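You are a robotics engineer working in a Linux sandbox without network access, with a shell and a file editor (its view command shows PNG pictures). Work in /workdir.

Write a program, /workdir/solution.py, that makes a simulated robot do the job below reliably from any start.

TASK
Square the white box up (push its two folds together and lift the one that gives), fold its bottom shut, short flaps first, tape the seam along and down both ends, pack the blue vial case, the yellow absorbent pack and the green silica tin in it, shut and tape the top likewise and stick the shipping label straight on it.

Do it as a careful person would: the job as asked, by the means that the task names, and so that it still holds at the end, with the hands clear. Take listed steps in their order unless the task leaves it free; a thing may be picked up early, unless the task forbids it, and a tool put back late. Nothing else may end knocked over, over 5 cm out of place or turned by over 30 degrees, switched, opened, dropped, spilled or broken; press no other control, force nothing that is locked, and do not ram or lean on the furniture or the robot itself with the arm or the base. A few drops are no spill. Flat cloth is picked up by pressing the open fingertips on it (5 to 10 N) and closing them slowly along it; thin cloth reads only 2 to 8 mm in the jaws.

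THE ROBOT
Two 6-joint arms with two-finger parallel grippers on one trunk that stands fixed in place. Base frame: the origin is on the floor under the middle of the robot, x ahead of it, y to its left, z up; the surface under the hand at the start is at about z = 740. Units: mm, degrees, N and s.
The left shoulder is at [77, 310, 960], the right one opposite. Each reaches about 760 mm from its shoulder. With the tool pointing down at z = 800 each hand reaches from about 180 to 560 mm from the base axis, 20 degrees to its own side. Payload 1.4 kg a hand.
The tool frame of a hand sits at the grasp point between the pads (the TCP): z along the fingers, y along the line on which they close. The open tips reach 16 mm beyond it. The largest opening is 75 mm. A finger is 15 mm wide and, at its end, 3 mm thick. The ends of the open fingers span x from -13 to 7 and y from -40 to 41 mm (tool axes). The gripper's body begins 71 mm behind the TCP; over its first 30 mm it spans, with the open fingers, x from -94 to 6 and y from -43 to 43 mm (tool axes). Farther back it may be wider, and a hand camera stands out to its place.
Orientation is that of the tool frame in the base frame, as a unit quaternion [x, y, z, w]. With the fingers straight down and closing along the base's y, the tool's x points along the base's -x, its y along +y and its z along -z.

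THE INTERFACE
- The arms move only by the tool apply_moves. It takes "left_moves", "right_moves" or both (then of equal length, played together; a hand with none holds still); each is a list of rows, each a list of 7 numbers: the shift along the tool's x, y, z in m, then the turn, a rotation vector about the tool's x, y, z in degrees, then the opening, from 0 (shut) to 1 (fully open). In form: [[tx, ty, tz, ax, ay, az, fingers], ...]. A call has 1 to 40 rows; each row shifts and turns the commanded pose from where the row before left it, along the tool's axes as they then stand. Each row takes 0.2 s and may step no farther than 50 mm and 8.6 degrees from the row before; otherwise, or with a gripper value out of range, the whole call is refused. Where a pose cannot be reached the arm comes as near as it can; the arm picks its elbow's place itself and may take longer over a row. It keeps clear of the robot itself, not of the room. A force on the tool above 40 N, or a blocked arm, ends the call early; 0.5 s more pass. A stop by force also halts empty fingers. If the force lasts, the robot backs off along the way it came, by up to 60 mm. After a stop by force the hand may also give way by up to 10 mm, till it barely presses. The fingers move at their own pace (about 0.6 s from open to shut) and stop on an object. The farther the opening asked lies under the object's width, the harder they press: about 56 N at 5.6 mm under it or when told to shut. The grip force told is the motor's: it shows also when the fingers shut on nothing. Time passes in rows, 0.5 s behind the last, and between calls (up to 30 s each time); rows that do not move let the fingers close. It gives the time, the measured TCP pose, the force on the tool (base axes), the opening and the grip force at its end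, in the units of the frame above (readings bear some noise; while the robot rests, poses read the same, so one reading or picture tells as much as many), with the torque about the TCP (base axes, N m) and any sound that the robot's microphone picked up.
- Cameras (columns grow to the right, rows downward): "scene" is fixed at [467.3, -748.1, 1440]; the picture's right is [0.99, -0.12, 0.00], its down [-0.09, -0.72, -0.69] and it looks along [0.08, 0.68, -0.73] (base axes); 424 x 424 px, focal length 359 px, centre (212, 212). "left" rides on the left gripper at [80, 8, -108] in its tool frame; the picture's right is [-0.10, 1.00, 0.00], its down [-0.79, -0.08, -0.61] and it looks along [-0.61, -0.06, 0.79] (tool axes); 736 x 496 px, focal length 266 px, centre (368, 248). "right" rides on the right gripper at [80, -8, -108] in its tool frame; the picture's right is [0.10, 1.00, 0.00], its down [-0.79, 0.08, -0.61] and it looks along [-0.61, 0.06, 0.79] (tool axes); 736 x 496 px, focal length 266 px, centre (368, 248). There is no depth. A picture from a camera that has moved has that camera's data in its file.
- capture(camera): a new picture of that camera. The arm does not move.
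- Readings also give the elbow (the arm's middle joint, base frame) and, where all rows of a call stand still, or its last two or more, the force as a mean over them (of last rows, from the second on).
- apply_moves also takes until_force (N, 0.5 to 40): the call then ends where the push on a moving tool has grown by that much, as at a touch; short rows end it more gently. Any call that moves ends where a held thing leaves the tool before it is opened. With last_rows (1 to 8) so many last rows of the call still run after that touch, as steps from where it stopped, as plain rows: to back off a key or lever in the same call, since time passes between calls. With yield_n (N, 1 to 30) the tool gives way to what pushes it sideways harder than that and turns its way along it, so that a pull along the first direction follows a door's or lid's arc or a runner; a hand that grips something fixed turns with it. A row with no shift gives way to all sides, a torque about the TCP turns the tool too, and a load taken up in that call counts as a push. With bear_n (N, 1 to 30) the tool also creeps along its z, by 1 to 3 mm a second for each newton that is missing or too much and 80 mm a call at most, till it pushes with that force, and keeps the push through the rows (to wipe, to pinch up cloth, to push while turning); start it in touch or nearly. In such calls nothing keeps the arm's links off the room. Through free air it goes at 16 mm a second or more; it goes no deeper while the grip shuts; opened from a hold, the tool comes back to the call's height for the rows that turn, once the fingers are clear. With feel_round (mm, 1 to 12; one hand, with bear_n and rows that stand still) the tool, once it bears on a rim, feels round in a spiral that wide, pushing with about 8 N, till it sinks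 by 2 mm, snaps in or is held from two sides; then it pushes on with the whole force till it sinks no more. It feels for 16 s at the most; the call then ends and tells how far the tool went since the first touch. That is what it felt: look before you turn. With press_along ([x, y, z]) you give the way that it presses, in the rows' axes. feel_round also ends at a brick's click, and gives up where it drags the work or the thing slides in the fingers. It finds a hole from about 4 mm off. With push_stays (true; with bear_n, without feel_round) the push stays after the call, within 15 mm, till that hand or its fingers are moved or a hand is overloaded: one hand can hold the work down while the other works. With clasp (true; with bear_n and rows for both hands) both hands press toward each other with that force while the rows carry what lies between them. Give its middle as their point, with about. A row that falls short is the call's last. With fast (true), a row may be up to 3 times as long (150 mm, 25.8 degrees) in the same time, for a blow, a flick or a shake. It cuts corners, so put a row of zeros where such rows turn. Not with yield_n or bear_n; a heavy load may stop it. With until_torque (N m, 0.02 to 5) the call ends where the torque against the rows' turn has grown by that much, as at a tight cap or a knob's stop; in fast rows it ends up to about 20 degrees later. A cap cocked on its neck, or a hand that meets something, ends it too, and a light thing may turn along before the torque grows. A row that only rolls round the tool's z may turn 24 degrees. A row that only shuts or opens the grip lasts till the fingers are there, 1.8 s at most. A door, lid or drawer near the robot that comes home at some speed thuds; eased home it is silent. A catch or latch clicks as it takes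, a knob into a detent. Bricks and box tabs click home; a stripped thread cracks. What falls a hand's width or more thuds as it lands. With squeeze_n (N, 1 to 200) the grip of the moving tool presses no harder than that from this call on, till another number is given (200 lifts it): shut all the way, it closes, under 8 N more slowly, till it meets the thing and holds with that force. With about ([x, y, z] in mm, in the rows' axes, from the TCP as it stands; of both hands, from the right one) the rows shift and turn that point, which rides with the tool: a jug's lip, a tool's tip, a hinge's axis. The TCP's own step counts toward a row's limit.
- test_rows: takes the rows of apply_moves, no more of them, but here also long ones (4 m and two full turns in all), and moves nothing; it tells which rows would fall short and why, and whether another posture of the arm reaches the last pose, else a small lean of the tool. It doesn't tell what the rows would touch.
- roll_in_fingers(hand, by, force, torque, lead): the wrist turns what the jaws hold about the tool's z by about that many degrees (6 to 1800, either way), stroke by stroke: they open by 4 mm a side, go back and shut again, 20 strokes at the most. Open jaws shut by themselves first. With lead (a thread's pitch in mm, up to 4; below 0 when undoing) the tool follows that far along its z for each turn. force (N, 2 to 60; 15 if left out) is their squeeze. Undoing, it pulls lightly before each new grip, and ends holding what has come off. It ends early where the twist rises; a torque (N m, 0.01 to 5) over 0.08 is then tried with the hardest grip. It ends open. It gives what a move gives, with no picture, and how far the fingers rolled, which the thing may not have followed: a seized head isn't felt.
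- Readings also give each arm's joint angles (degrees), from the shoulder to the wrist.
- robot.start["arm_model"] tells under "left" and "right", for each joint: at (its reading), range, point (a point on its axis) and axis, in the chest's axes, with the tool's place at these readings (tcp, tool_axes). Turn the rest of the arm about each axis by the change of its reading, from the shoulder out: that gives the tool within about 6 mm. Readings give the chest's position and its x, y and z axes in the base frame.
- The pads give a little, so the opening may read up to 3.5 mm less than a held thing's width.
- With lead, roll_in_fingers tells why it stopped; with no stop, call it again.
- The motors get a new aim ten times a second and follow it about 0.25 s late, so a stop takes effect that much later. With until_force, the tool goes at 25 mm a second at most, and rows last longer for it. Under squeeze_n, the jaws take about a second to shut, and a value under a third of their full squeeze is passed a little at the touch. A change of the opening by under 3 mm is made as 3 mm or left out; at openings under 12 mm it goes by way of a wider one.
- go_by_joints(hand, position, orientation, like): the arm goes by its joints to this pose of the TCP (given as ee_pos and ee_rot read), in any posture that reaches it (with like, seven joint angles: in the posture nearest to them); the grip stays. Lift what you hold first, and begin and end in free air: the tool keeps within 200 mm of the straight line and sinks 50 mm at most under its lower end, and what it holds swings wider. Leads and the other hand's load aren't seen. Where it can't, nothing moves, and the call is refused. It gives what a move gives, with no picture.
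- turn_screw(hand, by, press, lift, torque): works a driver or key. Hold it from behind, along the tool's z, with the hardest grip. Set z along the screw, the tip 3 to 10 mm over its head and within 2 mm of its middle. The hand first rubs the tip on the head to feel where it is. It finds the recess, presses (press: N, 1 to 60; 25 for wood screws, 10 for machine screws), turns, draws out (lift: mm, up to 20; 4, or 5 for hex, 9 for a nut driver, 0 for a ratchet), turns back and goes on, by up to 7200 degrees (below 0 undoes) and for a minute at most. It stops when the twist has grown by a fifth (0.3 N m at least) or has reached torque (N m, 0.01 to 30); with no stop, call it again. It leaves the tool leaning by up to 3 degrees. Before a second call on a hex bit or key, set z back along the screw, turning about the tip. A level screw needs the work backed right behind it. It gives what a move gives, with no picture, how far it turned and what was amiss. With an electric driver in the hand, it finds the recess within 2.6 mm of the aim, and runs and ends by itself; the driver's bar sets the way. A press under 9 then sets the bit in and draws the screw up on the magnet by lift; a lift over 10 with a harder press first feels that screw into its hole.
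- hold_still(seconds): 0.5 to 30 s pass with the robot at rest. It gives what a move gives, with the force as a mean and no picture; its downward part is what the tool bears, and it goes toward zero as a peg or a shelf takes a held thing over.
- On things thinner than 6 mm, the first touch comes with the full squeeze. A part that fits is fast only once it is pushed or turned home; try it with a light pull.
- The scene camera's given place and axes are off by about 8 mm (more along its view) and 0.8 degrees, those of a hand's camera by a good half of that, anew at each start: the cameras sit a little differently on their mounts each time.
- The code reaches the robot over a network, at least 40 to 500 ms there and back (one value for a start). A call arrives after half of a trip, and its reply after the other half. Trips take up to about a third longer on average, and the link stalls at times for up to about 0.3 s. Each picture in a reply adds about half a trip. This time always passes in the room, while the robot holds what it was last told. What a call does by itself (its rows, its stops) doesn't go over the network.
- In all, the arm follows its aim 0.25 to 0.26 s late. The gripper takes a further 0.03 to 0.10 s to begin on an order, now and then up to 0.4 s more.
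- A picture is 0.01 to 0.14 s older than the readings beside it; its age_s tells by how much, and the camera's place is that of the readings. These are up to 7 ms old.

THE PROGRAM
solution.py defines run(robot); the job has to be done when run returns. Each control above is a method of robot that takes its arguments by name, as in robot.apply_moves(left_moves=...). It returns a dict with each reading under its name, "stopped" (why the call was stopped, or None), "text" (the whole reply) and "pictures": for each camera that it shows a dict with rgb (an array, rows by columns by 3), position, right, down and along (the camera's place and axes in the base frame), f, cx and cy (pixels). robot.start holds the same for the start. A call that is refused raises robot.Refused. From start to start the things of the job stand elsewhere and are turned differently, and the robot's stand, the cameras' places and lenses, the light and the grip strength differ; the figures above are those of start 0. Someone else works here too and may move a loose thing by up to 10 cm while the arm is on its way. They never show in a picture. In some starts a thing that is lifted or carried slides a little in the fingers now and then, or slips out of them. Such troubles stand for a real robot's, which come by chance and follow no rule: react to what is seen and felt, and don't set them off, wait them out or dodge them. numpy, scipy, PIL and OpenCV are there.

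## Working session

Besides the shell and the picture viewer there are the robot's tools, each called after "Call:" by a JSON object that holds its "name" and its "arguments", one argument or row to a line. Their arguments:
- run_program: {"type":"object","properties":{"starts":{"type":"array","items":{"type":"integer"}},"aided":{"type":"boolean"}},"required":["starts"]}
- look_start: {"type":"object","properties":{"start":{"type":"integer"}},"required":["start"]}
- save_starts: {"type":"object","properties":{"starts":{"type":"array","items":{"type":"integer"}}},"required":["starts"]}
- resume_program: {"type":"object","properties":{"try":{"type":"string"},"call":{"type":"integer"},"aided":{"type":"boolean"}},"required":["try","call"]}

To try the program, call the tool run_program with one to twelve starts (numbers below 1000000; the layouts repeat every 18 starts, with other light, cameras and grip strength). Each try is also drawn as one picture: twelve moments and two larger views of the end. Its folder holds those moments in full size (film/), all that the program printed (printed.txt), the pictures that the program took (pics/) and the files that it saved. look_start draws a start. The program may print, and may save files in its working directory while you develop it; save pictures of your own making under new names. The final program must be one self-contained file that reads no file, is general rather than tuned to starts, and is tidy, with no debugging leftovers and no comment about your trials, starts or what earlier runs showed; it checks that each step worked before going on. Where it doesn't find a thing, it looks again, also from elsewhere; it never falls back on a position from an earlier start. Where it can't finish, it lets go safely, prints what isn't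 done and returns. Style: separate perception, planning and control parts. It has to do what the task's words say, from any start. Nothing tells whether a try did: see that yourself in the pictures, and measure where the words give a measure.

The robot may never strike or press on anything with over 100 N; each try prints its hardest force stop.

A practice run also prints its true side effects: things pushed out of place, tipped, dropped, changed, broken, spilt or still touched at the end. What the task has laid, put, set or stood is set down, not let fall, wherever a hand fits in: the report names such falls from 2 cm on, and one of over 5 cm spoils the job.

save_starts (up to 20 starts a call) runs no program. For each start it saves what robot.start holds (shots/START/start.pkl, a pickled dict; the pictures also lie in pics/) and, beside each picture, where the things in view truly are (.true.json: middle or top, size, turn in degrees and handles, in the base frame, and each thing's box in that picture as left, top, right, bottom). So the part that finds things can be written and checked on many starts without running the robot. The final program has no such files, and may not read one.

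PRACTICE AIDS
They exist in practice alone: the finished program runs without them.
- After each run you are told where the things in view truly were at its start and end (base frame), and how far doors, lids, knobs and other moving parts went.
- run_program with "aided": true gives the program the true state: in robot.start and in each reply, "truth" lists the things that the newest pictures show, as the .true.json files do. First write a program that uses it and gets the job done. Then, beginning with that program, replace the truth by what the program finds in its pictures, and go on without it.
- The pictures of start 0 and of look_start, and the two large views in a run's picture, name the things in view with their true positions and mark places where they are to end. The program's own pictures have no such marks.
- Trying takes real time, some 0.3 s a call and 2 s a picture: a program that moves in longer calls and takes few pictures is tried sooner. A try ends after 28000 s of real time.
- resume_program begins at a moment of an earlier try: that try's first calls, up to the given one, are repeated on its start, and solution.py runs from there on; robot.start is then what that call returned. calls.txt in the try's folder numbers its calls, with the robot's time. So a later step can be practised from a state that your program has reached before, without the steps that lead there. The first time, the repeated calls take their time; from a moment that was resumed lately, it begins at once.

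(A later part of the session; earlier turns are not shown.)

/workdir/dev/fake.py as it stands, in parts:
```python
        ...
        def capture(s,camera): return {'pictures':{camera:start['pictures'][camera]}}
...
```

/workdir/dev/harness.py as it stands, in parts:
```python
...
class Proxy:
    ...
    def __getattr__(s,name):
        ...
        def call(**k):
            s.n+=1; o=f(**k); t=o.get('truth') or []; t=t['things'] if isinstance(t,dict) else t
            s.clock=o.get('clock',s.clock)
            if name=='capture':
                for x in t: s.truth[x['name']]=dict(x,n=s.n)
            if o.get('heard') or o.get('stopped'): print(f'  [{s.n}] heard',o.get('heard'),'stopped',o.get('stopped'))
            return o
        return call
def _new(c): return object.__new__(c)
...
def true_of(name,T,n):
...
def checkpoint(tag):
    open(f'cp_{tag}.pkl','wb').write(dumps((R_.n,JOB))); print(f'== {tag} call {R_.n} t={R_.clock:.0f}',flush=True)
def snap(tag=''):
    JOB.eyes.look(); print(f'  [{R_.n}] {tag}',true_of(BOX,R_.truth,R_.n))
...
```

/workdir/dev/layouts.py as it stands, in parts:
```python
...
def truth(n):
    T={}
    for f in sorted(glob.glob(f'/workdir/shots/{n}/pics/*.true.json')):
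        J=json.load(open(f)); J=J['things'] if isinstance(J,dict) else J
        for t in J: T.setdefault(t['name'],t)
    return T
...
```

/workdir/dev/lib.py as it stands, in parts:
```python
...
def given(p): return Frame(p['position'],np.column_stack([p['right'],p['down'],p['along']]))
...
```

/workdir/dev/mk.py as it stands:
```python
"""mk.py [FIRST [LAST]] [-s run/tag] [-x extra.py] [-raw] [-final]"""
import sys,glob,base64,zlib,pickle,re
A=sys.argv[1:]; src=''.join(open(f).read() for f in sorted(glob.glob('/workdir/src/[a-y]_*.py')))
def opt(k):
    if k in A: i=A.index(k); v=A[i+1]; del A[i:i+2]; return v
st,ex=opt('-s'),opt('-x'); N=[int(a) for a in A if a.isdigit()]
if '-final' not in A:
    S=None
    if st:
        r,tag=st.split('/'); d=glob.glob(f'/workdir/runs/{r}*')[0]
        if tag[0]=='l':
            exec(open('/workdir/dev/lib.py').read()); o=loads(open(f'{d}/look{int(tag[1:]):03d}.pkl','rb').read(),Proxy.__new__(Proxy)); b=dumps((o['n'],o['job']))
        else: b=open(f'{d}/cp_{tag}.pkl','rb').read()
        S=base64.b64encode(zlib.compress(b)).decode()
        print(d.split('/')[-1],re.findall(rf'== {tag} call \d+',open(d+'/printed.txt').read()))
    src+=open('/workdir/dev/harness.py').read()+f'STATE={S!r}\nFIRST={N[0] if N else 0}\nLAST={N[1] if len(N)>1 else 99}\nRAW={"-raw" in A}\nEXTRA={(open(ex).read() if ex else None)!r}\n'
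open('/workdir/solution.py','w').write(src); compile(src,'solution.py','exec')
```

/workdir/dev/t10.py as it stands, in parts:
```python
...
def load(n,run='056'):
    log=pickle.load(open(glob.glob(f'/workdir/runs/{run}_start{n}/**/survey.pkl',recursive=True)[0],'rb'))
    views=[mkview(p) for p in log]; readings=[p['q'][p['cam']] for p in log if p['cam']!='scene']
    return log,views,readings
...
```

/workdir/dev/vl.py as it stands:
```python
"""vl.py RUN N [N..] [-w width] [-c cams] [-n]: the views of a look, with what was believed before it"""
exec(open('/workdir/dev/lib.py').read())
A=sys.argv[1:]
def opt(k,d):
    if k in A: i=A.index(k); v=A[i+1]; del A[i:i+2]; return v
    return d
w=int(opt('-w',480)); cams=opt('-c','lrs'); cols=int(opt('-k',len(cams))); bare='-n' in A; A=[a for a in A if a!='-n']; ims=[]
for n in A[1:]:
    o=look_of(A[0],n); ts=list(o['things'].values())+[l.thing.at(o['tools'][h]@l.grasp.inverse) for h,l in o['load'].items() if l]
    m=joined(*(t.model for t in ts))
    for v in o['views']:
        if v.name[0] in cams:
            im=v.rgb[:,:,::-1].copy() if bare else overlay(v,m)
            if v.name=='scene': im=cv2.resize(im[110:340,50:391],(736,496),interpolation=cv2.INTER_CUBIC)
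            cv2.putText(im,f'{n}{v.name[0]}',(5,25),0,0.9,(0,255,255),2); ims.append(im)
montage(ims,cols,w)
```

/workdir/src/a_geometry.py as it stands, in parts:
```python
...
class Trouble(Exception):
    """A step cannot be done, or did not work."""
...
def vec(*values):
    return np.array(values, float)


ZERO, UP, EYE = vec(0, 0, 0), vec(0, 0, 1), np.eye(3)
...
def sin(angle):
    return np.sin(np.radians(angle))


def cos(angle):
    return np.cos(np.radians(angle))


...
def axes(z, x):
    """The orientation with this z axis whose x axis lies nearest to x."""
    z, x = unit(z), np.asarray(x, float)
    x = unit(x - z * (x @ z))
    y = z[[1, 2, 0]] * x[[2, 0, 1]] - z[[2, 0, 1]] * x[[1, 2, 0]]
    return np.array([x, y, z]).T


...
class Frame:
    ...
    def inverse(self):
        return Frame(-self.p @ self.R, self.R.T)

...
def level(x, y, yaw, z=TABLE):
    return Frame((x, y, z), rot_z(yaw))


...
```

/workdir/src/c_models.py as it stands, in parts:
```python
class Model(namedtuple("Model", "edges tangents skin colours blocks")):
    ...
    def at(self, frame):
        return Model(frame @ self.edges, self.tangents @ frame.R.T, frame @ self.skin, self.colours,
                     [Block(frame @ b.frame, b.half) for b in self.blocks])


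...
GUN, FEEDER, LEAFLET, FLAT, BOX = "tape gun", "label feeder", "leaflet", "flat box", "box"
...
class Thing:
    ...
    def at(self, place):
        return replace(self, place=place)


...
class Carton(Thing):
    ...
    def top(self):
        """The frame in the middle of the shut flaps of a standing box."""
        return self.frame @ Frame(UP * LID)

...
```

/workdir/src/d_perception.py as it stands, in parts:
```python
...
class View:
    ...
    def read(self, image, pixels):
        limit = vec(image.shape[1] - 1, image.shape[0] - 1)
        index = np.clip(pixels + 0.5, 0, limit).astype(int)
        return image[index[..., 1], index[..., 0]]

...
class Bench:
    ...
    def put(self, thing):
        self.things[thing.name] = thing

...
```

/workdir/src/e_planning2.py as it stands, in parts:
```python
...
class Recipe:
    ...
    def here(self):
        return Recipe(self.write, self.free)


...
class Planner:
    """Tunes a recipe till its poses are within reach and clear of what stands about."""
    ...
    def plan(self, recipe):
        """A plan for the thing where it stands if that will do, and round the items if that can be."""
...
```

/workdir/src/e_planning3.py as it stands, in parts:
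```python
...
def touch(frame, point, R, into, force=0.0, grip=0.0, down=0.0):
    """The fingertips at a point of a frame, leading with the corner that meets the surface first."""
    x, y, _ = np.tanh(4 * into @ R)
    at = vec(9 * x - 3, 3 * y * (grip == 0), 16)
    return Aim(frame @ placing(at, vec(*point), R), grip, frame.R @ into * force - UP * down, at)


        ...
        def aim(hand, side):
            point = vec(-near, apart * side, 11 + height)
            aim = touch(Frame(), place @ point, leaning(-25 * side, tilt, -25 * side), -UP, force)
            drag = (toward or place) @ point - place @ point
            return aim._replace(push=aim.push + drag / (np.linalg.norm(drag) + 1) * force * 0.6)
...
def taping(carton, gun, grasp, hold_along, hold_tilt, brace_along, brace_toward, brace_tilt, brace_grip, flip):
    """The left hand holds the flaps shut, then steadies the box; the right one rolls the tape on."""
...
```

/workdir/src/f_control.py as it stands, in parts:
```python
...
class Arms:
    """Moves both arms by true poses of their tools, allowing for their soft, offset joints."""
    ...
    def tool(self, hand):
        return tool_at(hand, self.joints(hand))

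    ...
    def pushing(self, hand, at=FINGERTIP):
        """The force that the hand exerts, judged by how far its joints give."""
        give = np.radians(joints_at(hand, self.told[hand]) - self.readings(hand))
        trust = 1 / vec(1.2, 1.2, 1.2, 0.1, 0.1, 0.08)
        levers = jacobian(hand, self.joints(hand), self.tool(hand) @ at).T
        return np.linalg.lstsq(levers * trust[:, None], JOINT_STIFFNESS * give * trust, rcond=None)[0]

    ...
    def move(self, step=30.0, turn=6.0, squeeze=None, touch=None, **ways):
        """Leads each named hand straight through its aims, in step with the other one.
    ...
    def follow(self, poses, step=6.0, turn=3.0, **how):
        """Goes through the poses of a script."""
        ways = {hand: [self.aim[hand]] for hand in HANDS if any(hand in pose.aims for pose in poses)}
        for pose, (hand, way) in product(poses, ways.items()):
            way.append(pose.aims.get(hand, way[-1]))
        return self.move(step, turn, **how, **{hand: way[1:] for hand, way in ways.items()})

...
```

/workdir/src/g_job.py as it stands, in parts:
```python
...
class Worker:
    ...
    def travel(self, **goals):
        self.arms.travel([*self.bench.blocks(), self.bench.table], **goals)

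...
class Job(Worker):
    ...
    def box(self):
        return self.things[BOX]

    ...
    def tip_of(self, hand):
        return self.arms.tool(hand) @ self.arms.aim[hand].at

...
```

Call:
{"name": "resume_program", "arguments": {
  "try": "074_start4",
  "call": 193,
  "aided": true
}}

```text
start 4: the program ran to its end; ended at 559 s after 83 calls; force stops 0; side effects: none; picture: runs/075_start4/film.png
truly, at the start (base frame, mm): white box middle [495.0, -25.0, 742.0], turned -90.0 degrees; blue vial case middle [490.0, 277.0, 759.0], turned 91.0 degrees; white box inside top [450.0, -25.0, 818.0], turned -90.0 degrees; yellow absorbent pack middle [490.0, 149.0, 755.0], turned -100.0 degrees; green silica tin middle [400.0, -365.0, 758.0], turned -90.0 degrees; shipping label middle [615.0, 240.0, 815.0], turned -90.0 degrees; white box back bottom flap middle [406.0, -175.0, 751.0], turned to 0.0 degrees (shut 90.0, open 0.0); white box right bottom flap middle [410.0, -210.0, 744.0], turned to -0.0 degrees (shut 90.0, open 0.0); white box front bottom flap middle [406.0, -25.0, 742.0], turned to 0.0 degrees (shut 90.0, open 0.0); white box left bottom flap middle [410.0, 10.0, 748.0], turned to 0.0 degrees (shut 90.0, open 0.0); white box back wall middle [495.0, -175.0, 751.0], turned to 178.0 degrees (shut 90.0, open 0.0); white box left wall middle [495.0, 10.0, 748.0], turned to 2.0 degrees (shut 90.0, open 0.0); white box right wall middle [495.0, -210.0, 744.0], turned to 2.0 degrees (shut 90.0, open 0.0); label feeder middle [641.0, 240.0, 777.0], turned -90.0 degrees; white box left top flap middle [580.0, 10.0, 748.0], turned to 0.0 degrees (shut 90.0, open 0.0); white box back top flap middle [584.0, -175.0, 751.0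], turned to 0.0 degrees (shut 90.0, open 0.0)
truly, at the end (base frame, mm): white box middle [424.0, 39.0, 866.0], turned -107.0 degrees; blue vial case middle [440.0, 450.0, 759.0], turned 92.0 degrees; green silica tin middle [400.0, -365.0, 758.0], turned -90.0 degrees; shipping label middle [615.0, 240.0, 815.0], turned -90.0 degrees; red tape gun middle [755.0, -251.0, 789.0], turned 114.0 degrees; white box front bottom flap middle [452.0, 30.0, 941.0], turned to 51.4 degrees (shut 90.0, open 0.0); white box left bottom flap middle [517.0, 84.0, 914.0], turned to 88.6 degrees (shut 90.0, open 0.0); white box left wall middle [530.0, 120.0, 866.0], turned to 87.8 degrees (shut 90.0, open 0.0); white box right bottom flap middle [476.0, -57.0, 914.0], turned to 88.7 degrees (shut 90.0, open 0.0); white box right wall middle [463.0, -93.0, 866.0], turned to 87.8 degrees (shut 90.0, open 0.0); white box back bottom flap middle [540.0, -3.0, 941.0], turned to 52.1 degrees (shut 90.0, open 0.0); white box front top flap middle [426.0, 39.0, 778.0], turned to 2.6 degrees (shut 90.0, open 0.0); white box back wall middle [569.0, -12.0, 866.0], turned to 92.2 degrees (shut 90.0, open 0.0); white box left top flap middle [530.0, 120.0, 782.0], turned to 0.0 degrees (shut 90.0, open 0.0); box leaflet middle [890.0, -100.0, 873.0], turned -89.0 degrees; white box right top flap middle [463.0, -93.0, 782.0], turned to -0.0 degrees (shut 90.0, open 0.0)
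truly, parts that move: white box back bottom flap turns from 90 (shut) to 0 (open) degrees: 0 at the start, -1.2 to 90.4 on the way, 52.1 at the end; white box right bottom flap turns from 90 (shut) to 0 (open) degrees: -0 at the start, -0 to 134.3 on the way, 88.7 at the end; white box front bottom flap turns from 90 (shut) to 0 (open) degrees: 0 at the start, -1 to 90.4 on the way, 51.4 at the end; white box left bottom flap turns from 90 (shut) to 0 (open) degrees: 0 at the start, 0 to 136.7 on the way, 88.6 at the end; white box back wall turns from 90 (shut) to 0 (open) degrees: 178 at the start, 90.3 to 178 on the way, 92.2 at the end; white box left wall turns from 90 (shut) to 0 (open) degrees: 2 at the start, 2 to 89.7 on the way, 87.8 at the end; white box right wall turns from 90 (shut) to 0 (open) degrees: 2 at the start, 2 to 89.7 on the way, 87.8 at the end; white box left top flap turns from 90 (shut) to 0 (open) degrees: 0 at the start, 0 to 0 on the way, 0 at the end
 folding_long  w0.0 0s  
  [197] box (499,-88,132) tip0 lean1 [90,90,33,32] T (496,-94,131) z866 tip180 wall88 fb34 bb33 lb87 rb87 1s
  [203] t pack (374,586,-83) T (382,564,-84) z755 0s
  [203] box (497,-90,133) tip0 lean2 [90,90,50,46] T (494,-94,131) z866 tip180 wall88 fb48 bb48 lb88 rb88 1s
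== c call 203 t=426
 parking_gun  w0.0 0s  
  [207] pe gun (575,-426,11) T (564,-431,10) z769 1s
 parking_gun  w0.0 0s  
  [212] pe gun (575,-425,11) T (564,-431,10) z769 1s
  [223] pe gun (521,-411,61) T (514,-422,60) z769 1s
 taking_gun  w0.0 0s  
  [227] pe gun (516,-419,61) T (514,-422,60) z769 1s
== d call 231 t=467
 taping  w4.6 6s  held@finish20=5
  [235] box (507,-102,127) tip0 lean5 [90,90,41,22] T (494,-94,131) z866 tip180 wall88 fb48 bb48 lb88 rb88 1s
  [239] tape (494,-94,131) z866 tip180 wall88 fb48 bb48 lb88 rb88
  [243] tape (495,-96,131) z866 tip180 wall88 fb90 bb89 rb90
  [244] heard rip stopped None
  [249] tape (452,-52,124) z866 tip180 wall87 fb90 bb89 lb90 rb90
  [250] heard snap stopped None
  [254] tape (522,3,78) z866 tip180 wall90 fb86 bb83 lb90 rb89 bt4
  [260] tape (514,11,74) z866 tip180 wall89 fb90 bb88 lb90 rb90
  [264] tape (512,14,73) z866 tip180 wall89 fb90 bb88 lb90 rb90
  [268] tape (506,10,73) z866 tip180 wall88 fb53 bb52 lb89 rb89
== e call 268 t=544
  [276] t pack NOT FOUND, guess (374,586,-83) T (382,564,-84) z755 1s
  [276] pe gun (735,-210,105) T (732,-220,114) z789 1s
== 4 call 276 t=558
```

```bash
cd /workdir && export OMP_NUM_THREADS=1 && tail -16 runs/075_start4/moves.txt | cut -c1-260; python dev/vl.py 075 235 243 249 254 -w 440
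```

```text
229 pick_up 8r | r at [500 -504 747] off [-3.1 1.7 3.5] 0d ask [0 0 0] push [1 2 -3] F [-4 1 0] w 52.8
230 pick_up 2r | r at [500 -504 747] off [-1.3 0.5 3. ] 0d ask [0 0 0] push [0 1 -3] F [4 -3 2] w 21.8
231 pick_up 6r | r at [500 -504 807] off [-2.4 2.6 0.4] 1d ask [0 0 0] push [0 1 5] F [1 0 -7] w 21.8
232 tape 30r | r at [689 -266 1058] off [-0.6 0.4 1.3] 1d ask [0 0 0] push [0 1 4] F [-6 1 -6] w 21.8 | l at [456 -45 1000] off [0.5 -0.2 0.4] 0d ask [0 0 0] push [0 0 0] F [-3 1 0] w 74.9
236 _f2 4r | l at [468 -52 994] off [2. -1.1 2.3] 1d ask [0 0 0] push [-1 0 1] F [-4 2 -1] w 74.9 | r at [607 -234 894] off [-2.4 1.2 -1.5] 1d ask [0 0 0] push [1 -1 5] F [6 -2 -3] w 21.8
240 _f2 20r | l at [468 -52 919] off [0.2 -0.4 -2.2] 0d ask [0 0 -15] push [-4 4 -11] F [0 0 13] w 74.9
246 _f2 97r | r at [523 -123 931] off [-16.3 -33.7 -18.7] 7d ask [0 0 -7] push [1 4 0] F [3 -4 -5] w 21.8
251 _f2 42r | l at [517 -32 919] off [2.8 2. -3.9] 2d ask [0 0 -22] push [0 -1 -20] F [-5 -2 26] w 44.5 | r at [523 -123 931] off [-31.6 -8.8 -29.6] 7d ask [0 0 -7] push [3 1 -1] F [1 -1 -3] w 21.8
257 _f2 81r | r at [430 -2 867] off [6.1 -94.8 52.1] 16d ask [4 -6 0] push [36 3 14] F [0 -7 0] w 21.8
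261 _f2 25r | r at [430 -2 867] off [31. -64.8 24.9] 17d ask [2 -3 0] push [65 10 -71] F [-2 -7 -1] w 21.8
265 _f2 21r | l at [517 -32 954] off [1.9 0.2 1.4] 0d ask [0 0 0] push [1 -2 -1] F [-7 2 -2] w 44.5 | r at [418 14 964] off [31.4 -23.3 37. ] 31d ask [0 0 0] push [83 56 -118] F [-2 -2 -6] w 21.8
269 park_gun 16r | l at [319 222 984] off [-1.5 -1.1 1.1] 1d ask [0 0 0] push [2 -1 -4] F [2 -1 1] w 75.0
270 park_gun 38r | r at [500 -504 807] off [215.2 256.5 141.1] 82d ask [0 0 0] push [-50 -36 35] F [-2 -1 -3] w 21.8
271 put_down 13r | r at [500 -504 747] off [218.1 257.6 195. ] 82d ask [0 0 0] push [-7 -15 -4] F [-2 -1 -3] w 21.8
272 put_down 2r | r at [500 -504 747] off [228.1 254.8 199.9] 81d ask [0 0 0] push [-8 -16 -8] F [-2 0 0] w 53.2
273 put_down 7r | r at [490 -521 819] off [185.1 257.6 175.3] 81d ask [0 0 0] push [-40 -25 -2] F [1 0 -1] w 53.2
```

View /workdir/v/a.png

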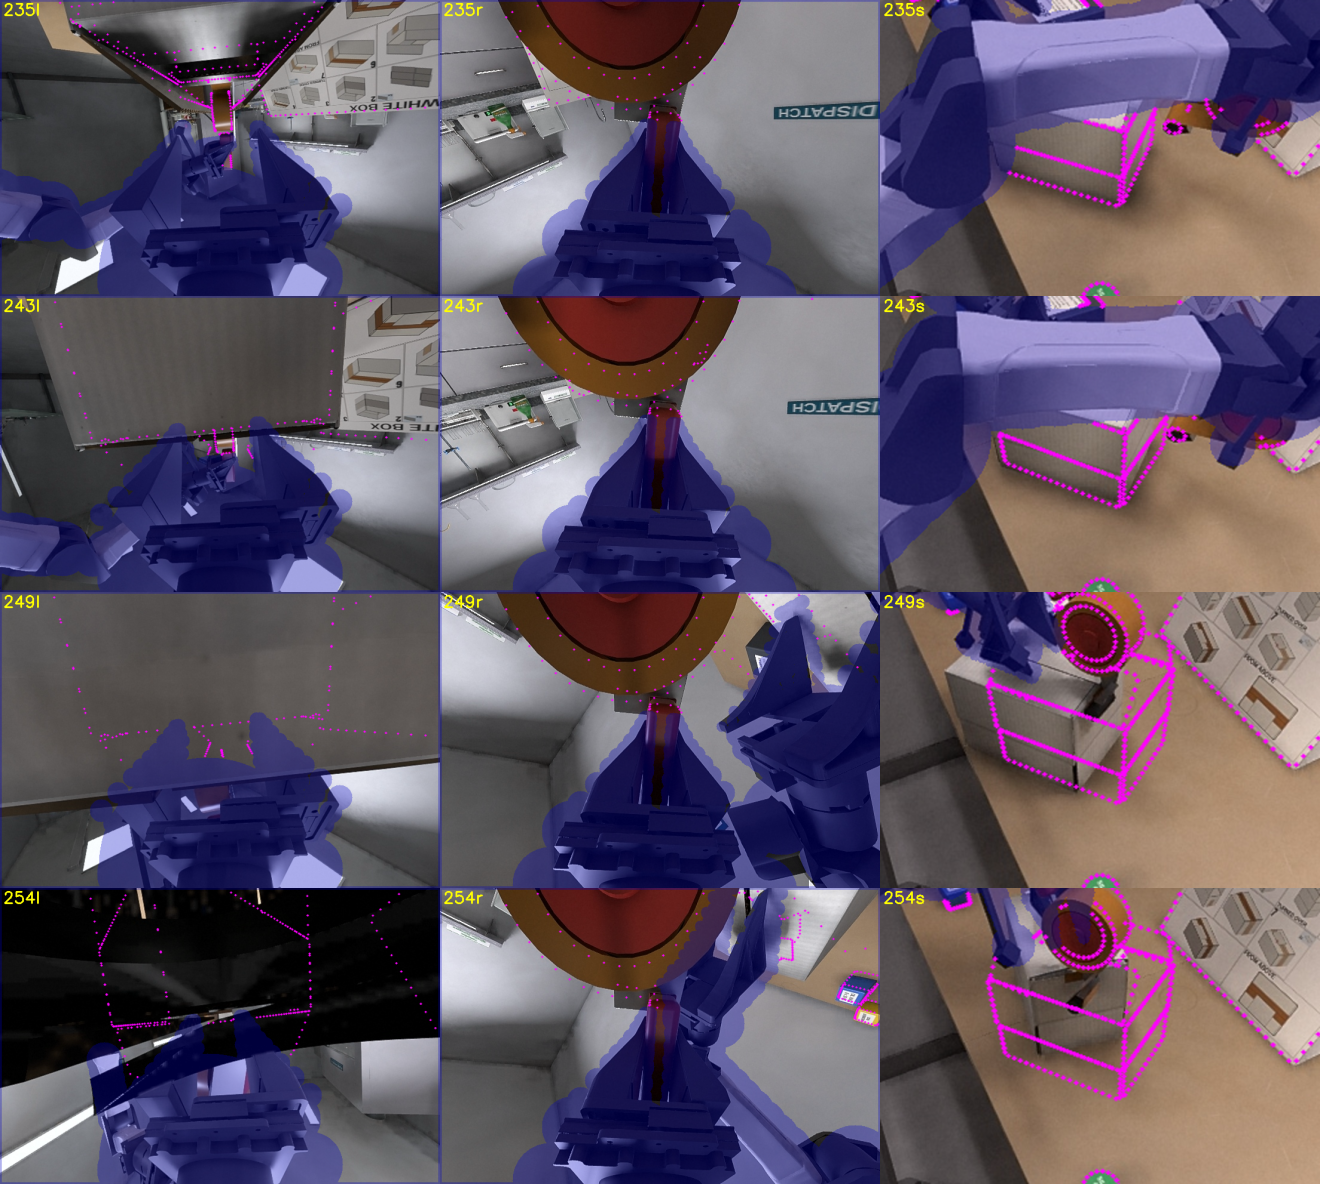

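```bash
cd /workdir && ls runs/075_start4 | head -50 | tr '\n' ' '; sed -n '240,258p' runs/075_start4/calls.txt | cut -c1-400
```

```text
calls.txt cp_4.pkl cp_c.pkl cp_d.pkl cp_e.pkl film film.png look197.pkl look203.pkl look207.pkl look212.pkl look223.pkl look227.pkl look235.pkl look239.pkl look243.pkl look249.pkl look254.pkl look260.pkl look264.pkl look268.pkl look276.pkl moves.txt pics printed.txt solution.py 240 488.4 s apply_moves
241 488.5 s capture
242 488.8 s capture
243 489.0 s capture
244 497.8 s apply_moves
245 506.5 s apply_moves
246 510.6 s apply_moves
247 510.7 s capture
248 511.0 s capture
249 511.2 s capture
250 520.0 s apply_moves
251 521.1 s apply_moves
252 521.2 s capture
253 521.5 s capture
254 521.7 s capture
255 530.3 s apply_moves
256 531.2 s apply_moves
257 532.0 s apply_moves
258 532.2 s capture
```

```bash
cd /workdir && export OMP_NUM_THREADS=1 && cat > dev/x1.py <<'EOF'
job=JOB
_t=Arms._take
def _t2(s,reply):
    _t(s,reply)
    L=[l for l in reply['text'].split('\n') if not any(l.startswith(k) for k in ('left_','right_','clock','chest','truth'))]
    print(R_.n,[k for k in reply if k not in ('pictures','text','truth') and not k.startswith(('left_','right_'))],' '.join(L)[:500])
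    if R_.n>=238: raise Trouble('enough')
Arms._take=_t2
gun, grasp, _ = job.arms.load["right"]
job.bench.put(job.box.at(level(507,-102,127)))
recipe = taping.given(grasp=grasp).here()
recipe = recipe.given(**Planner(job.bench, job.box.at(level(497,-90,133)), gun).plan(recipe).values)
job.travel(**recipe(job.box, gun)["ready"][0].aims)
script = recipe(job.box, gun)
for name, step in (("hold", 5), ("start", 4), ("brace", 8)):
    job.arms.follow(script[name], step)
EOF
python dev/mk.py 4 4 -s 075/d -x dev/x1.py
```

```text
075_start4 ['== d call 231']
```

Call:
{"name": "resume_program", "arguments": {
  "try": "075_start4",
  "call": 231
}}

```text
start 4: the program ran to its end; ended at 503 s after 5 calls; force stops 0; side effects: parcel back bottom is still touched; parcel front bottom is still touched; parcel gun is still touched; picture: runs/076_start4/film.png
truly, at the start (base frame, mm): white box middle [495.0, -25.0, 742.0], turned -90.0 degrees; blue vial case middle [490.0, 277.0, 759.0], turned 91.0 degrees; white box inside top [450.0, -25.0, 818.0], turned -90.0 degrees; yellow absorbent pack middle [490.0, 149.0, 755.0], turned -100.0 degrees; green silica tin middle [400.0, -365.0, 758.0], turned -90.0 degrees; shipping label middle [615.0, 240.0, 815.0], turned -90.0 degrees; white box back bottom flap middle [406.0, -175.0, 751.0], turned to 0.0 degrees (shut 90.0, open 0.0); white box right bottom flap middle [410.0, -210.0, 744.0], turned to -0.0 degrees (shut 90.0, open 0.0); white box front bottom flap middle [406.0, -25.0, 742.0], turned to 0.0 degrees (shut 90.0, open 0.0); white box left bottom flap middle [410.0, 10.0, 748.0], turned to 0.0 degrees (shut 90.0, open 0.0); white box back wall middle [495.0, -175.0, 751.0],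 turned to 178.0 degrees (shut 90.0, open 0.0); white box left wall middle [495.0, 10.0, 748.0], turned to 2.0 degrees (shut 90.0, open 0.0); white box right wall middle [495.0, -210.0, 744.0], turned to 2.0 degrees (shut 90.0, open 0.0); label feeder middle [641.0, 240.0, 777.0], turned -90.0 degrees; white box left top flap middle [580.0, 10.0, 748.0], turned to 0.0 degrees (shut 90.0, open 0.0); white box back top flap middle [584.0, -175.0, 751.0], turned to 0.0 degrees (shut 90.0, open 0.0)
truly, at the end (base frame, mm): white box middle [382.0, -87.0, 866.0], turned -55.0 degrees; blue vial case middle [440.0, 450.0, 759.0], turned 92.0 degrees; white box inside top [445.0, -43.0, 911.0], turned -55.0 degrees; yellow absorbent pack middle [382.0, 564.0, 755.0], turned -84.0 degrees; green silica tin middle [400.0, -365.0, 758.0], turned -90.0 degrees; shipping label middle [615.0, 240.0, 815.0], turned -90.0 degrees; white box back bottom flap middle [480.0, -25.0, 918.0], turned to 89.1 degrees (shut 90.0, open 0.0); white box front bottom flap middle [414.0, -65.0, 917.0], turned to 90.3 degrees (shut 90.0, open 0.0); white box right bottom flap middle [490.0, -105.0, 913.0], turned to 90.0 degrees (shut 90.0, open 0.0); red tape gun middle [491.0, -124.0, 1051.0], turned -65.0 degrees; white box left bottom flap middle [403.0, 14.0, 913.0], turned to 90.0 degrees (shut 90.0, open 0.0); white box back wall middle [511.0, -3.0, 866.0], turned to 92.1 degrees (shut 90.0, open 0.0); white box right wall middle [511.0, -137.0, 866.0], turned to 87.9 degrees (shut 90.0, open 0.0); white box left wall middle [383.0, 46.0, 866.0], turned to 87.9 degrees (shut 90.0, open 0.0); white box front top flap middle [384.0, -86.0, 778.0], turned to 2.3 degrees (shut 90.0, open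 0.0); white box right top flap middle [511.0, -137.0, 782.0], turned to -0.0 degrees (shut 90.0, open 0.0)
truly, parts that move: white box back bottom flap turns from 90 (shut) to 0 (open) degrees: 0 at the start, 0 to 90.4 on the way, 89.1 at the end; white box right bottom flap turns from 90 (shut) to 0 (open) degrees: -0 at the start, -0 to 90.6 on the way, 90 at the end; white box front bottom flap turns from 90 (shut) to 0 (open) degrees: 0 at the start, 0 to 90.4 on the way, 90.3 at the end; white box left bottom flap turns from 90 (shut) to 0 (open) degrees: 0 at the start, 0 to 90.6 on the way, 90 at the end; white box back wall turns from 90 (shut) to 0 (open) degrees: 178 at the start, 91.3 to 178 on the way, 92.1 at the end; white box left wall turns from 90 (shut) to 0 (open) degrees: 2 at the start, 2 to 88.7 on the way, 87.9 at the end; white box right wall turns from 90 (shut) to 0 (open) degrees: 2 at the start, 2 to 88.7 on the way, 87.9 at the end; white box left top flap turns from 90 (shut) to 0 (open) degrees: 0 at the start, 0 to 0 on the way, 0 at the end
 taping  w3.8 3s  arms@brace12=3 held@finish20=4
232 ['stopped', 'clock', "left joints allow a turn about the tool's z of", "right joints allow a turn about the tool's z of", 'chest position', 'chest axes'] left joints allow a turn about the tool's z of: [100.0, -130.0] right joints allow a turn about the tool's z of: [120.0, -110.0]
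233 ['stopped', 'clock', "left joints allow a turn about the tool's z of", 'chest position', 'chest axes'] left joints allow a turn about the tool's z of: [100.0, -130.0]
  [234] heard rip stopped None
234 ['stopped', 'clock', "right joints allow a turn about the tool's z of", 'chest position', 'chest axes', 'heard'] right joints allow a turn about the tool's z of: [120.0, -110.0] heard: rip
235 ['stopped', 'clock', "right joints allow a turn about the tool's z of", 'chest position', 'chest axes'] right joints allow a turn about the tool's z of: [150.0, -80.0]
236 ['stopped', 'clock', "right joints allow a turn about the tool's z of", 'chest position', 'chest axes'] right joints allow a turn about the tool's z of: [150.0, -80.0]
ERR Trouble('the left hand cannot reach [496. -19. 970.]') ['<module>:16', 'follow:1877', 'move:1866', 'play2:2381', '_play:1938', '_command:1934']
== err call 236 t=503
```

```bash
cd /workdir && export OMP_NUM_THREADS=1 && cat > dev/t.py <<'EOF'
s=open('dev/harness.py').read()
s=s.replace("""            return o
        return call""","""            odd=[l for l in o.get('text','').split('\\n') if l and not l.startswith(('left_','right_','clock','chest','truth','heard','left joints','right joints','stopped'))] if name!='capture' else []
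            if odd: print(f'  [{s.n}] TEXT',' '.join(odd)[:300])
            return o
        return call""")
open('dev/harness.py','w').write(s)
EOF
python dev/t.py; cat > dev/x1.py <<'EOF'
job=JOB
gun, grasp, _ = job.arms.load["right"]
recipe = taping.given(grasp=grasp).here()
recipe = recipe.given(**Planner(job.bench, job.box, gun).plan(recipe).values)
job.travel(**recipe(job.box, gun)["ready"][0].aims)
script = recipe(job.box, gun)
def rep(tag):
    R_.capture(camera='scene'); top=job.box.top; a=job.arms.aim['right']; t=job.arms.tool('right'); g=R_.truth['red tape gun']
    est=(t@grasp.inverse)@vec(-37.5,-8.5,29)
    print(tag,'aim',(top.inverse@(a.tool@a.at)).round(),'is',(top.inverse@(t@a.at)).round(),'push',top.R.T@job.arms.pushing('right',a.at),'gunerr',(top.R.T@(vec(*g['centre'])-est)).round(),'L',(top.inverse@job.tip_of('left')).round(),true_of(BOX,R_.truth,R_.n)[:28])
rep('ready'); print(R_.truth['red tape gun'])
job.arms.follow(script['hold'],5); rep('hold'); checkpoint('h')
for k,p in enumerate(script['start']):
    job.arms.follow([p],4); rep(k)
snap()
EOF
python dev/mk.py 4 4 -s 075/d -x dev/x1.py
```

```text
075_start4 ['== d call 231']
```

Call:
{"name": "resume_program", "arguments": {
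  "try": "075_start4",
  "call": 231,
  "aided": true
}}

```text
start 4: the program ran to its end; ended at 511 s after 23 calls; force stops 0; side effects: parcel back bottom is still touched; parcel front bottom is still touched; parcel gun is still touched; picture: runs/077_start4/film.png
truly, at the start (base frame, mm): white box middle [495.0, -25.0, 742.0], turned -90.0 degrees; blue vial case middle [490.0, 277.0, 759.0], turned 91.0 degrees; white box inside top [450.0, -25.0, 818.0], turned -90.0 degrees; yellow absorbent pack middle [490.0, 149.0, 755.0], turned -100.0 degrees; green silica tin middle [400.0, -365.0, 758.0], turned -90.0 degrees; shipping label middle [615.0, 240.0, 815.0], turned -90.0 degrees; white box back bottom flap middle [406.0, -175.0, 751.0], turned to 0.0 degrees (shut 90.0, open 0.0); white box right bottom flap middle [410.0, -210.0, 744.0], turned to -0.0 degrees (shut 90.0, open 0.0); white box front bottom flap middle [406.0, -25.0, 742.0], turned to 0.0 degrees (shut 90.0, open 0.0); white box left bottom flap middle [410.0, 10.0, 748.0], turned to 0.0 degrees (shut 90.0, open 0.0); white box back wall middle [495.0, -175.0, 751.0], turned to 178.0 degrees (shut 90.0, open 0.0); white box left wall middle [495.0, 10.0, 748.0], turned to 2.0 degrees (shut 90.0, open 0.0); white box right wall middle [495.0, -210.0, 744.0], turned to 2.0 degrees (shut 90.0, open 0.0); label feeder middle [641.0, 240.0, 777.0], turned -90.0 degrees; white box left top flap middle [580.0, 10.0, 748.0], turned to 0.0 degrees (shut 90.0, open 0.0); white box back top flap middle [584.0, -175.0, 751.0], turned to 0.0 degrees (shut 90.0, open 0.0)
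truly, at the end (base frame, mm): white box middle [380.0, -82.0, 866.0], turned -51.0 degrees; green silica tin middle [400.0, -365.0, 758.0], turned -90.0 degrees; shipping label middle [615.0, 240.0, 815.0], turned -90.0 degrees; white box front bottom flap middle [409.0, -58.0, 917.0], turned to 90.3 degrees (shut 90.0, open 0.0); white box back bottom flap middle [472.0, -12.0, 917.0], turned to 90.3 degrees (shut 90.0, open 0.0); white box right bottom flap middle [488.0, -91.0, 913.0], turned to 90.0 degrees (shut 90.0, open 0.0); red tape gun middle [487.0, -116.0, 1051.0], turned -60.0 degrees; white box left bottom flap middle [393.0, 21.0, 913.0], turned to 90.0 degrees (shut 90.0, open 0.0); white box right wall middle [512.0, -121.0, 866.0], turned to 88.2 degrees (shut 90.0, open 0.0); white box left wall middle [370.0, 52.0, 866.0], turned to 88.2 degrees (shut 90.0, open 0.0); white box front top flap middle [381.0, -81.0, 778.0], turned to 1.9 degrees (shut 90.0, open 0.0); white box right top flap middle [511.0, -122.0, 782.0], turned to -0.0 degrees (shut 90.0, open 0.0); label feeder middle [641.0, 240.0, 777.0], turned -90.0 degrees
truly, parts that move: white box back bottom flap turns from 90 (shut) to 0 (open) degrees: 0 at the start, 0 to 90.3 on the way, 90.3 at the end; white box right bottom flap turns from 90 (shut) to 0 (open) degrees: -0 at the start, -0 to 90 on the way, 90 at the end; white box front bottom flap turns from 90 (shut) to 0 (open) degrees: 0 at the start, 0 to 90.3 on the way, 90.3 at the end; white box left bottom flap turns from 90 (shut) to 0 (open) degrees: 0 at the start, 0 to 90 on the way, 90 at the end; white box back wall turns from 90 (shut) to 0 (open) degrees: 178 at the start, 91.8 to 178 on the way, 91.8 at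 the end; white box left wall turns from 90 (shut) to 0 (open) degrees: 2 at the start, 2 to 88.2 on the way, 88.2 at the end; white box right wall turns from 90 (shut) to 0 (open) degrees: 2 at the start, 2 to 88.2 on the way, 88.2 at the end; white box left top flap turns from 90 (shut) to 0 (open) degrees: 0 at the start, 0 to 0 on the way, 0 at the end
 taping  w4.6 5s  held@finish20=5
ready aim [-260.  -22.  139.] is [-258.  -23.  137.] push [0.7 1.8 4.5] gunerr [ 0. 11. -7.] L [61. -0. 81.] (494,-94,131) z866 tip180 wa
{'name': 'red tape gun', 'centre': [665.0, -289.0, 1001.0], 'size': [307.0, 125.0, 58.0], 'yaw': 129.0, 'tilt': 91, 'foot_top_z': [835.0, 1167.0], 'handles': [[677.0, -304.0, 1094.0]], 'n': 233}
hold aim [-260.  -22.  139.] is [-258.  -23.  137.] push [0.7 1.9 4.7] gunerr [-0. 11. -7.] L [63.  2. -2.] (496,-96,131) z866 tip180 wa
== h call 235 t=483
0 aim [-141.    0.  -50.] is [-137.    1.  -50.] push [-1.8  0.8  5. ] gunerr [ 1. 12. -8.] L [63.  2. -2.] (496,-96,131) z866 tip180 wa
1 aim [-126.    0.  -50.] is [-131.   -1.  -51.] push [-1.1  0.8  5. ] gunerr [ 1. 11. -6.] L [63.  2. -3.] (496,-96,131) z866 tip180 wa
2 aim [-126.    0.  -50.] is [-111.    4.  -48.] push [2.4 0.6 6.8] gunerr [-2. 12. -6.] L [62.  2. -2.] (486,-84,132) z866 tip180 wa
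  [242] heard rip, rip stopped None
3 aim [-126.    0.    0.] is [-106.    3.    8.] push [ 2.5 -0.   4.7] gunerr [-1. 11. -5.] L [62.  2. -2.] (486,-84,132) z866 tip180 wa
4 aim [-124.    0.    6.] is [-104.    0.   10.] push [ 2.5 -0.2  0. ] gunerr [-2. 10. -6.] L [62.  2. -2.] (486,-84,132) z866 tip180 wa
  [246] heard rip stopped None
5 aim [-120.    0.   10.] is [-109.   17.   -6.] push [ 2.6 -1.8  2.5] gunerr [-2. 11. -8.] L [62.  2. -2.] (486,-84,132) z866 tip180 wa
6 aim [-114.   -0.   12.] is [-110.   26.  -11.] push [ 1.2 -2.7  1.5] gunerr [-2. 10. -8.] L [62.  2. -2.] (486,-84,132) z866 tip180 wa
7 aim [-27.   0.  12.] is [-39.  32.  -7.] push [ 2.4 -3.6 -0.2] gunerr [-3. 11. -8.] L [62.  2. -2.] (440,-35,129) z866 tip180 wa
  [254]  (440,-35,129) z866 tip180 wall88 lb90 fb90 bb90 rb90
== 4 call 254 t=510
```

```bash
cd /workdir && export OMP_NUM_THREADS=1 && cat > dev/x1.py <<'EOF'
job=JOB; A=job.arms; top=job.box.top
def hold(x,h,f,tilt,fx=0):
    a=touch(top,(x,0,h),axes((-sin(tilt),0,-cos(tilt)),X),-UP,f,1.0); return a._replace(push=a.push+top.R@X*fx)
def rep(tag):
    R_.capture(camera='scene'); print(tag,'L',(top.inverse@job.tip_of('left')).round(),'push',top.R.T@A.pushing('left'),'F',top.R.T@vec(*A.reply['left_force']),true_of(BOX,R_.truth,R_.n)[:22])
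for tilt,f in ((52,15),(52,28),(38,15),(25,15),(66,15)):
  try:
    A.move(5,left=[hold(63,0,5,tilt),hold(63,0,f,tilt)]); rep(f'{tilt} {f} on')
    A.move(3,left=hold(88,0,f,tilt)); rep('  +25')
    A.move(3,left=hold(48,0,f,tilt)); rep('  -15')
    A.move(3,left=hold(70,0,f,tilt)); A.move(3,left=hold(63,0,f,tilt))
  except Trouble as e: print(e)
EOF
python dev/mk.py 4 4 -s 077/h -x dev/x1.py
```

```text
077_start4 ['== h call 235']
```

Call:
{"name": "resume_program", "arguments": {
  "try": "077_start4",
  "call": 235,
  "aided": true
}}

```text
start 4: the program ran to its end; ended at 548 s after 40 calls; force stops 0; side effects: parcel back bottom is still touched; parcel front bottom is still touched; parcel gun is still touched; picture: runs/078_start4/film.png
truly, at the start (base frame, mm): white box middle [495.0, -25.0, 742.0], turned -90.0 degrees; blue vial case middle [490.0, 277.0, 759.0], turned 91.0 degrees; white box inside top [450.0, -25.0, 818.0], turned -90.0 degrees; yellow absorbent pack middle [490.0, 149.0, 755.0], turned -100.0 degrees; green silica tin middle [400.0, -365.0, 758.0], turned -90.0 degrees; shipping label middle [615.0, 240.0, 815.0], turned -90.0 degrees; white box back bottom flap middle [406.0, -175.0, 751.0], turned to 0.0 degrees (shut 90.0, open 0.0); white box right bottom flap middle [410.0, -210.0, 744.0], turned to -0.0 degrees (shut 90.0, open 0.0); white box front bottom flap middle [406.0, -25.0, 742.0], turned to 0.0 degrees (shut 90.0, open 0.0); white box left bottom flap middle [410.0, 10.0, 748.0], turned to 0.0 degrees (shut 90.0, open 0.0); white box back wall middle [495.0, -175.0, 751.0], turned to 178.0 degrees (shut 90.0, open 0.0); white box left wall middle [495.0, 10.0, 748.0], turned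 to 2.0 degrees (shut 90.0, open 0.0); white box right wall middle [495.0, -210.0, 744.0], turned to 2.0 degrees (shut 90.0, open 0.0); label feeder middle [641.0, 240.0, 777.0], turned -90.0 degrees; white box left top flap middle [580.0, 10.0, 748.0], turned to 0.0 degrees (shut 90.0, open 0.0); white box back top flap middle [584.0, -175.0, 751.0], turned to 0.0 degrees (shut 90.0, open 0.0)
truly, at the end (base frame, mm): white box middle [436.0, -147.0, 866.0], turned -48.0 degrees; blue vial case middle [440.0, 450.0, 759.0], turned 92.0 degrees; white box inside top [492.0, -96.0, 911.0], turned -48.0 degrees; yellow absorbent pack middle [382.0, 564.0, 755.0], turned -84.0 degrees; green silica tin middle [400.0, -365.0, 758.0], turned -90.0 degrees; shipping label middle [615.0, 240.0, 815.0], turned -90.0 degrees; white box left bottom flap middle [444.0, -44.0, 913.0], turned to 90.0 degrees (shut 90.0, open 0.0); white box left wall middle [419.0, -15.0, 866.0], turned to 87.8 degrees (shut 90.0, open 0.0); red tape gun middle [665.0, -288.0, 1004.0], turned 128.0 degrees; white box front bottom flap middle [464.0, -121.0, 917.0], turned to 90.3 degrees (shut 90.0, open 0.0); white box back bottom flap middle [525.0, -74.0, 917.0], turned to 90.3 degrees (shut 90.0, open 0.0); white box back wall middle [553.0, -48.0, 866.0], turned to 92.2 degrees (shut 90.0, open 0.0); white box right bottom flap middle [545.0, -151.0, 913.0], turned to 90.0 degrees (shut 90.0, open 0.0); white box left top flap middle [419.0, -15.0, 782.0], turned to 0.0 degrees (shut 90.0, open 0.0); white box front top flap middle [437.0, -146.0, 778.0], turned to 2.9 degrees (shut 90.0, open 0.0); white box back top flap middle [553.0, -48.0, 778.0], turned to -0.2 degrees (shut 90.0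, open 0.0)
truly, parts that move: white box back bottom flap turns from 90 (shut) to 0 (open) degrees: 0 at the start, 0 to 90.3 on the way, 90.3 at the end; white box right bottom flap turns from 90 (shut) to 0 (open) degrees: -0 at the start, -0 to 90 on the way, 90 at the end; white box front bottom flap turns from 90 (shut) to 0 (open) degrees: 0 at the start, 0 to 90.3 on the way, 90.3 at the end; white box left bottom flap turns from 90 (shut) to 0 (open) degrees: 0 at the start, 0 to 90 on the way, 90 at the end; white box back wall turns from 90 (shut) to 0 (open) degrees: 178 at the start, 91.9 to 178 on the way, 92.2 at the end; white box left wall turns from 90 (shut) to 0 (open) degrees: 2 at the start, 2 to 88.1 on the way, 87.8 at the end; white box right wall turns from 90 (shut) to 0 (open) degrees: 2 at the start, 2 to 88.1 on the way, 87.8 at the end; white box left top flap turns from 90 (shut) to 0 (open) degrees: 0 at the start, 0 to 0 on the way, 0 at the end
52 15 on L [61.  1. -1.] push [  4.   -0.  -11.5] F [-0.1 -0.7 13.6] (496,-96,131) z866 tip
  +25 L [84.  1. -1.] push [ 7.1  0.2 -8.2] F [-0.4 -0.  15.4] (496,-96,131) z866 tip
  -15 L [46.  0. -1.] push [  5.3  -0.2 -10.8] F [ 2.3 -0.2 13.5] (496,-96,131) z866 tip
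52 28 on L [ 68.   2. -12.] push [  8.5  -0.  -17.6] F [-1.6  0.4 24.6] (496,-96,131) z866 tip
  +25 L [ 91.   1. -11.] push [ 10.    0.3 -15.5] F [-1.5 -0.6 24.8] (496,-96,131) z866 tip
  -15 L [ 52.   2. -12.] push [ 10.2  -0.2 -16.4] F [ 1.1 -0.2 22.9] (496,-96,131) z866 tip
38 15 on L [56.  1.  1.] push [  2.9  -0.3 -11.6] F [ 0.1  0.1 14.8] (496,-96,131) z866 tip
  +25 L [71. -1.  4.] push [ 8.   0.3 -7.4] F [-4.3  0.5 14.3] (488,-90,131) z874 tip
  -15 L [55.  1. -3.] push [ -2.5  -0.3 -16.3] F [ 7.8  0.8 22.5] (495,-98,131) z866 tip
25 15 on L [57.  2.  1.] push [  0.3  -0.5 -14.4] F [ 2.9 -0.9 17.4] (494,-98,131) z866 tip
  +25 L [61.  0.  3.] push [ 7.4 -0.  -7.2] F [-5.6 -0.7 13.1] (493,-96,131) z868 tip
  -15 L [56.  2.  0.] push [ -3.   -0.5 -17.7] F [ 6.7  0.8 22.9] (494,-98,131) z866 tip
66 15 on L [60.  1. -3.] push [17.7  0.4 -4.5] F [-0.5  0.5 14.1] (494,-98,131) z866 tip
  +25 L [84.  1. -3.] push [23.7  0.6 -0.2] F [-0.4  0.4 13. ] (494,-98,131) z866 tip
  -15 L [44.  2. -2.] push [19.7 -0.2 -3.4] F [ 1.   0.3 14.2] (494,-98,131) z866 tip
== 4 call 275 t=548
```

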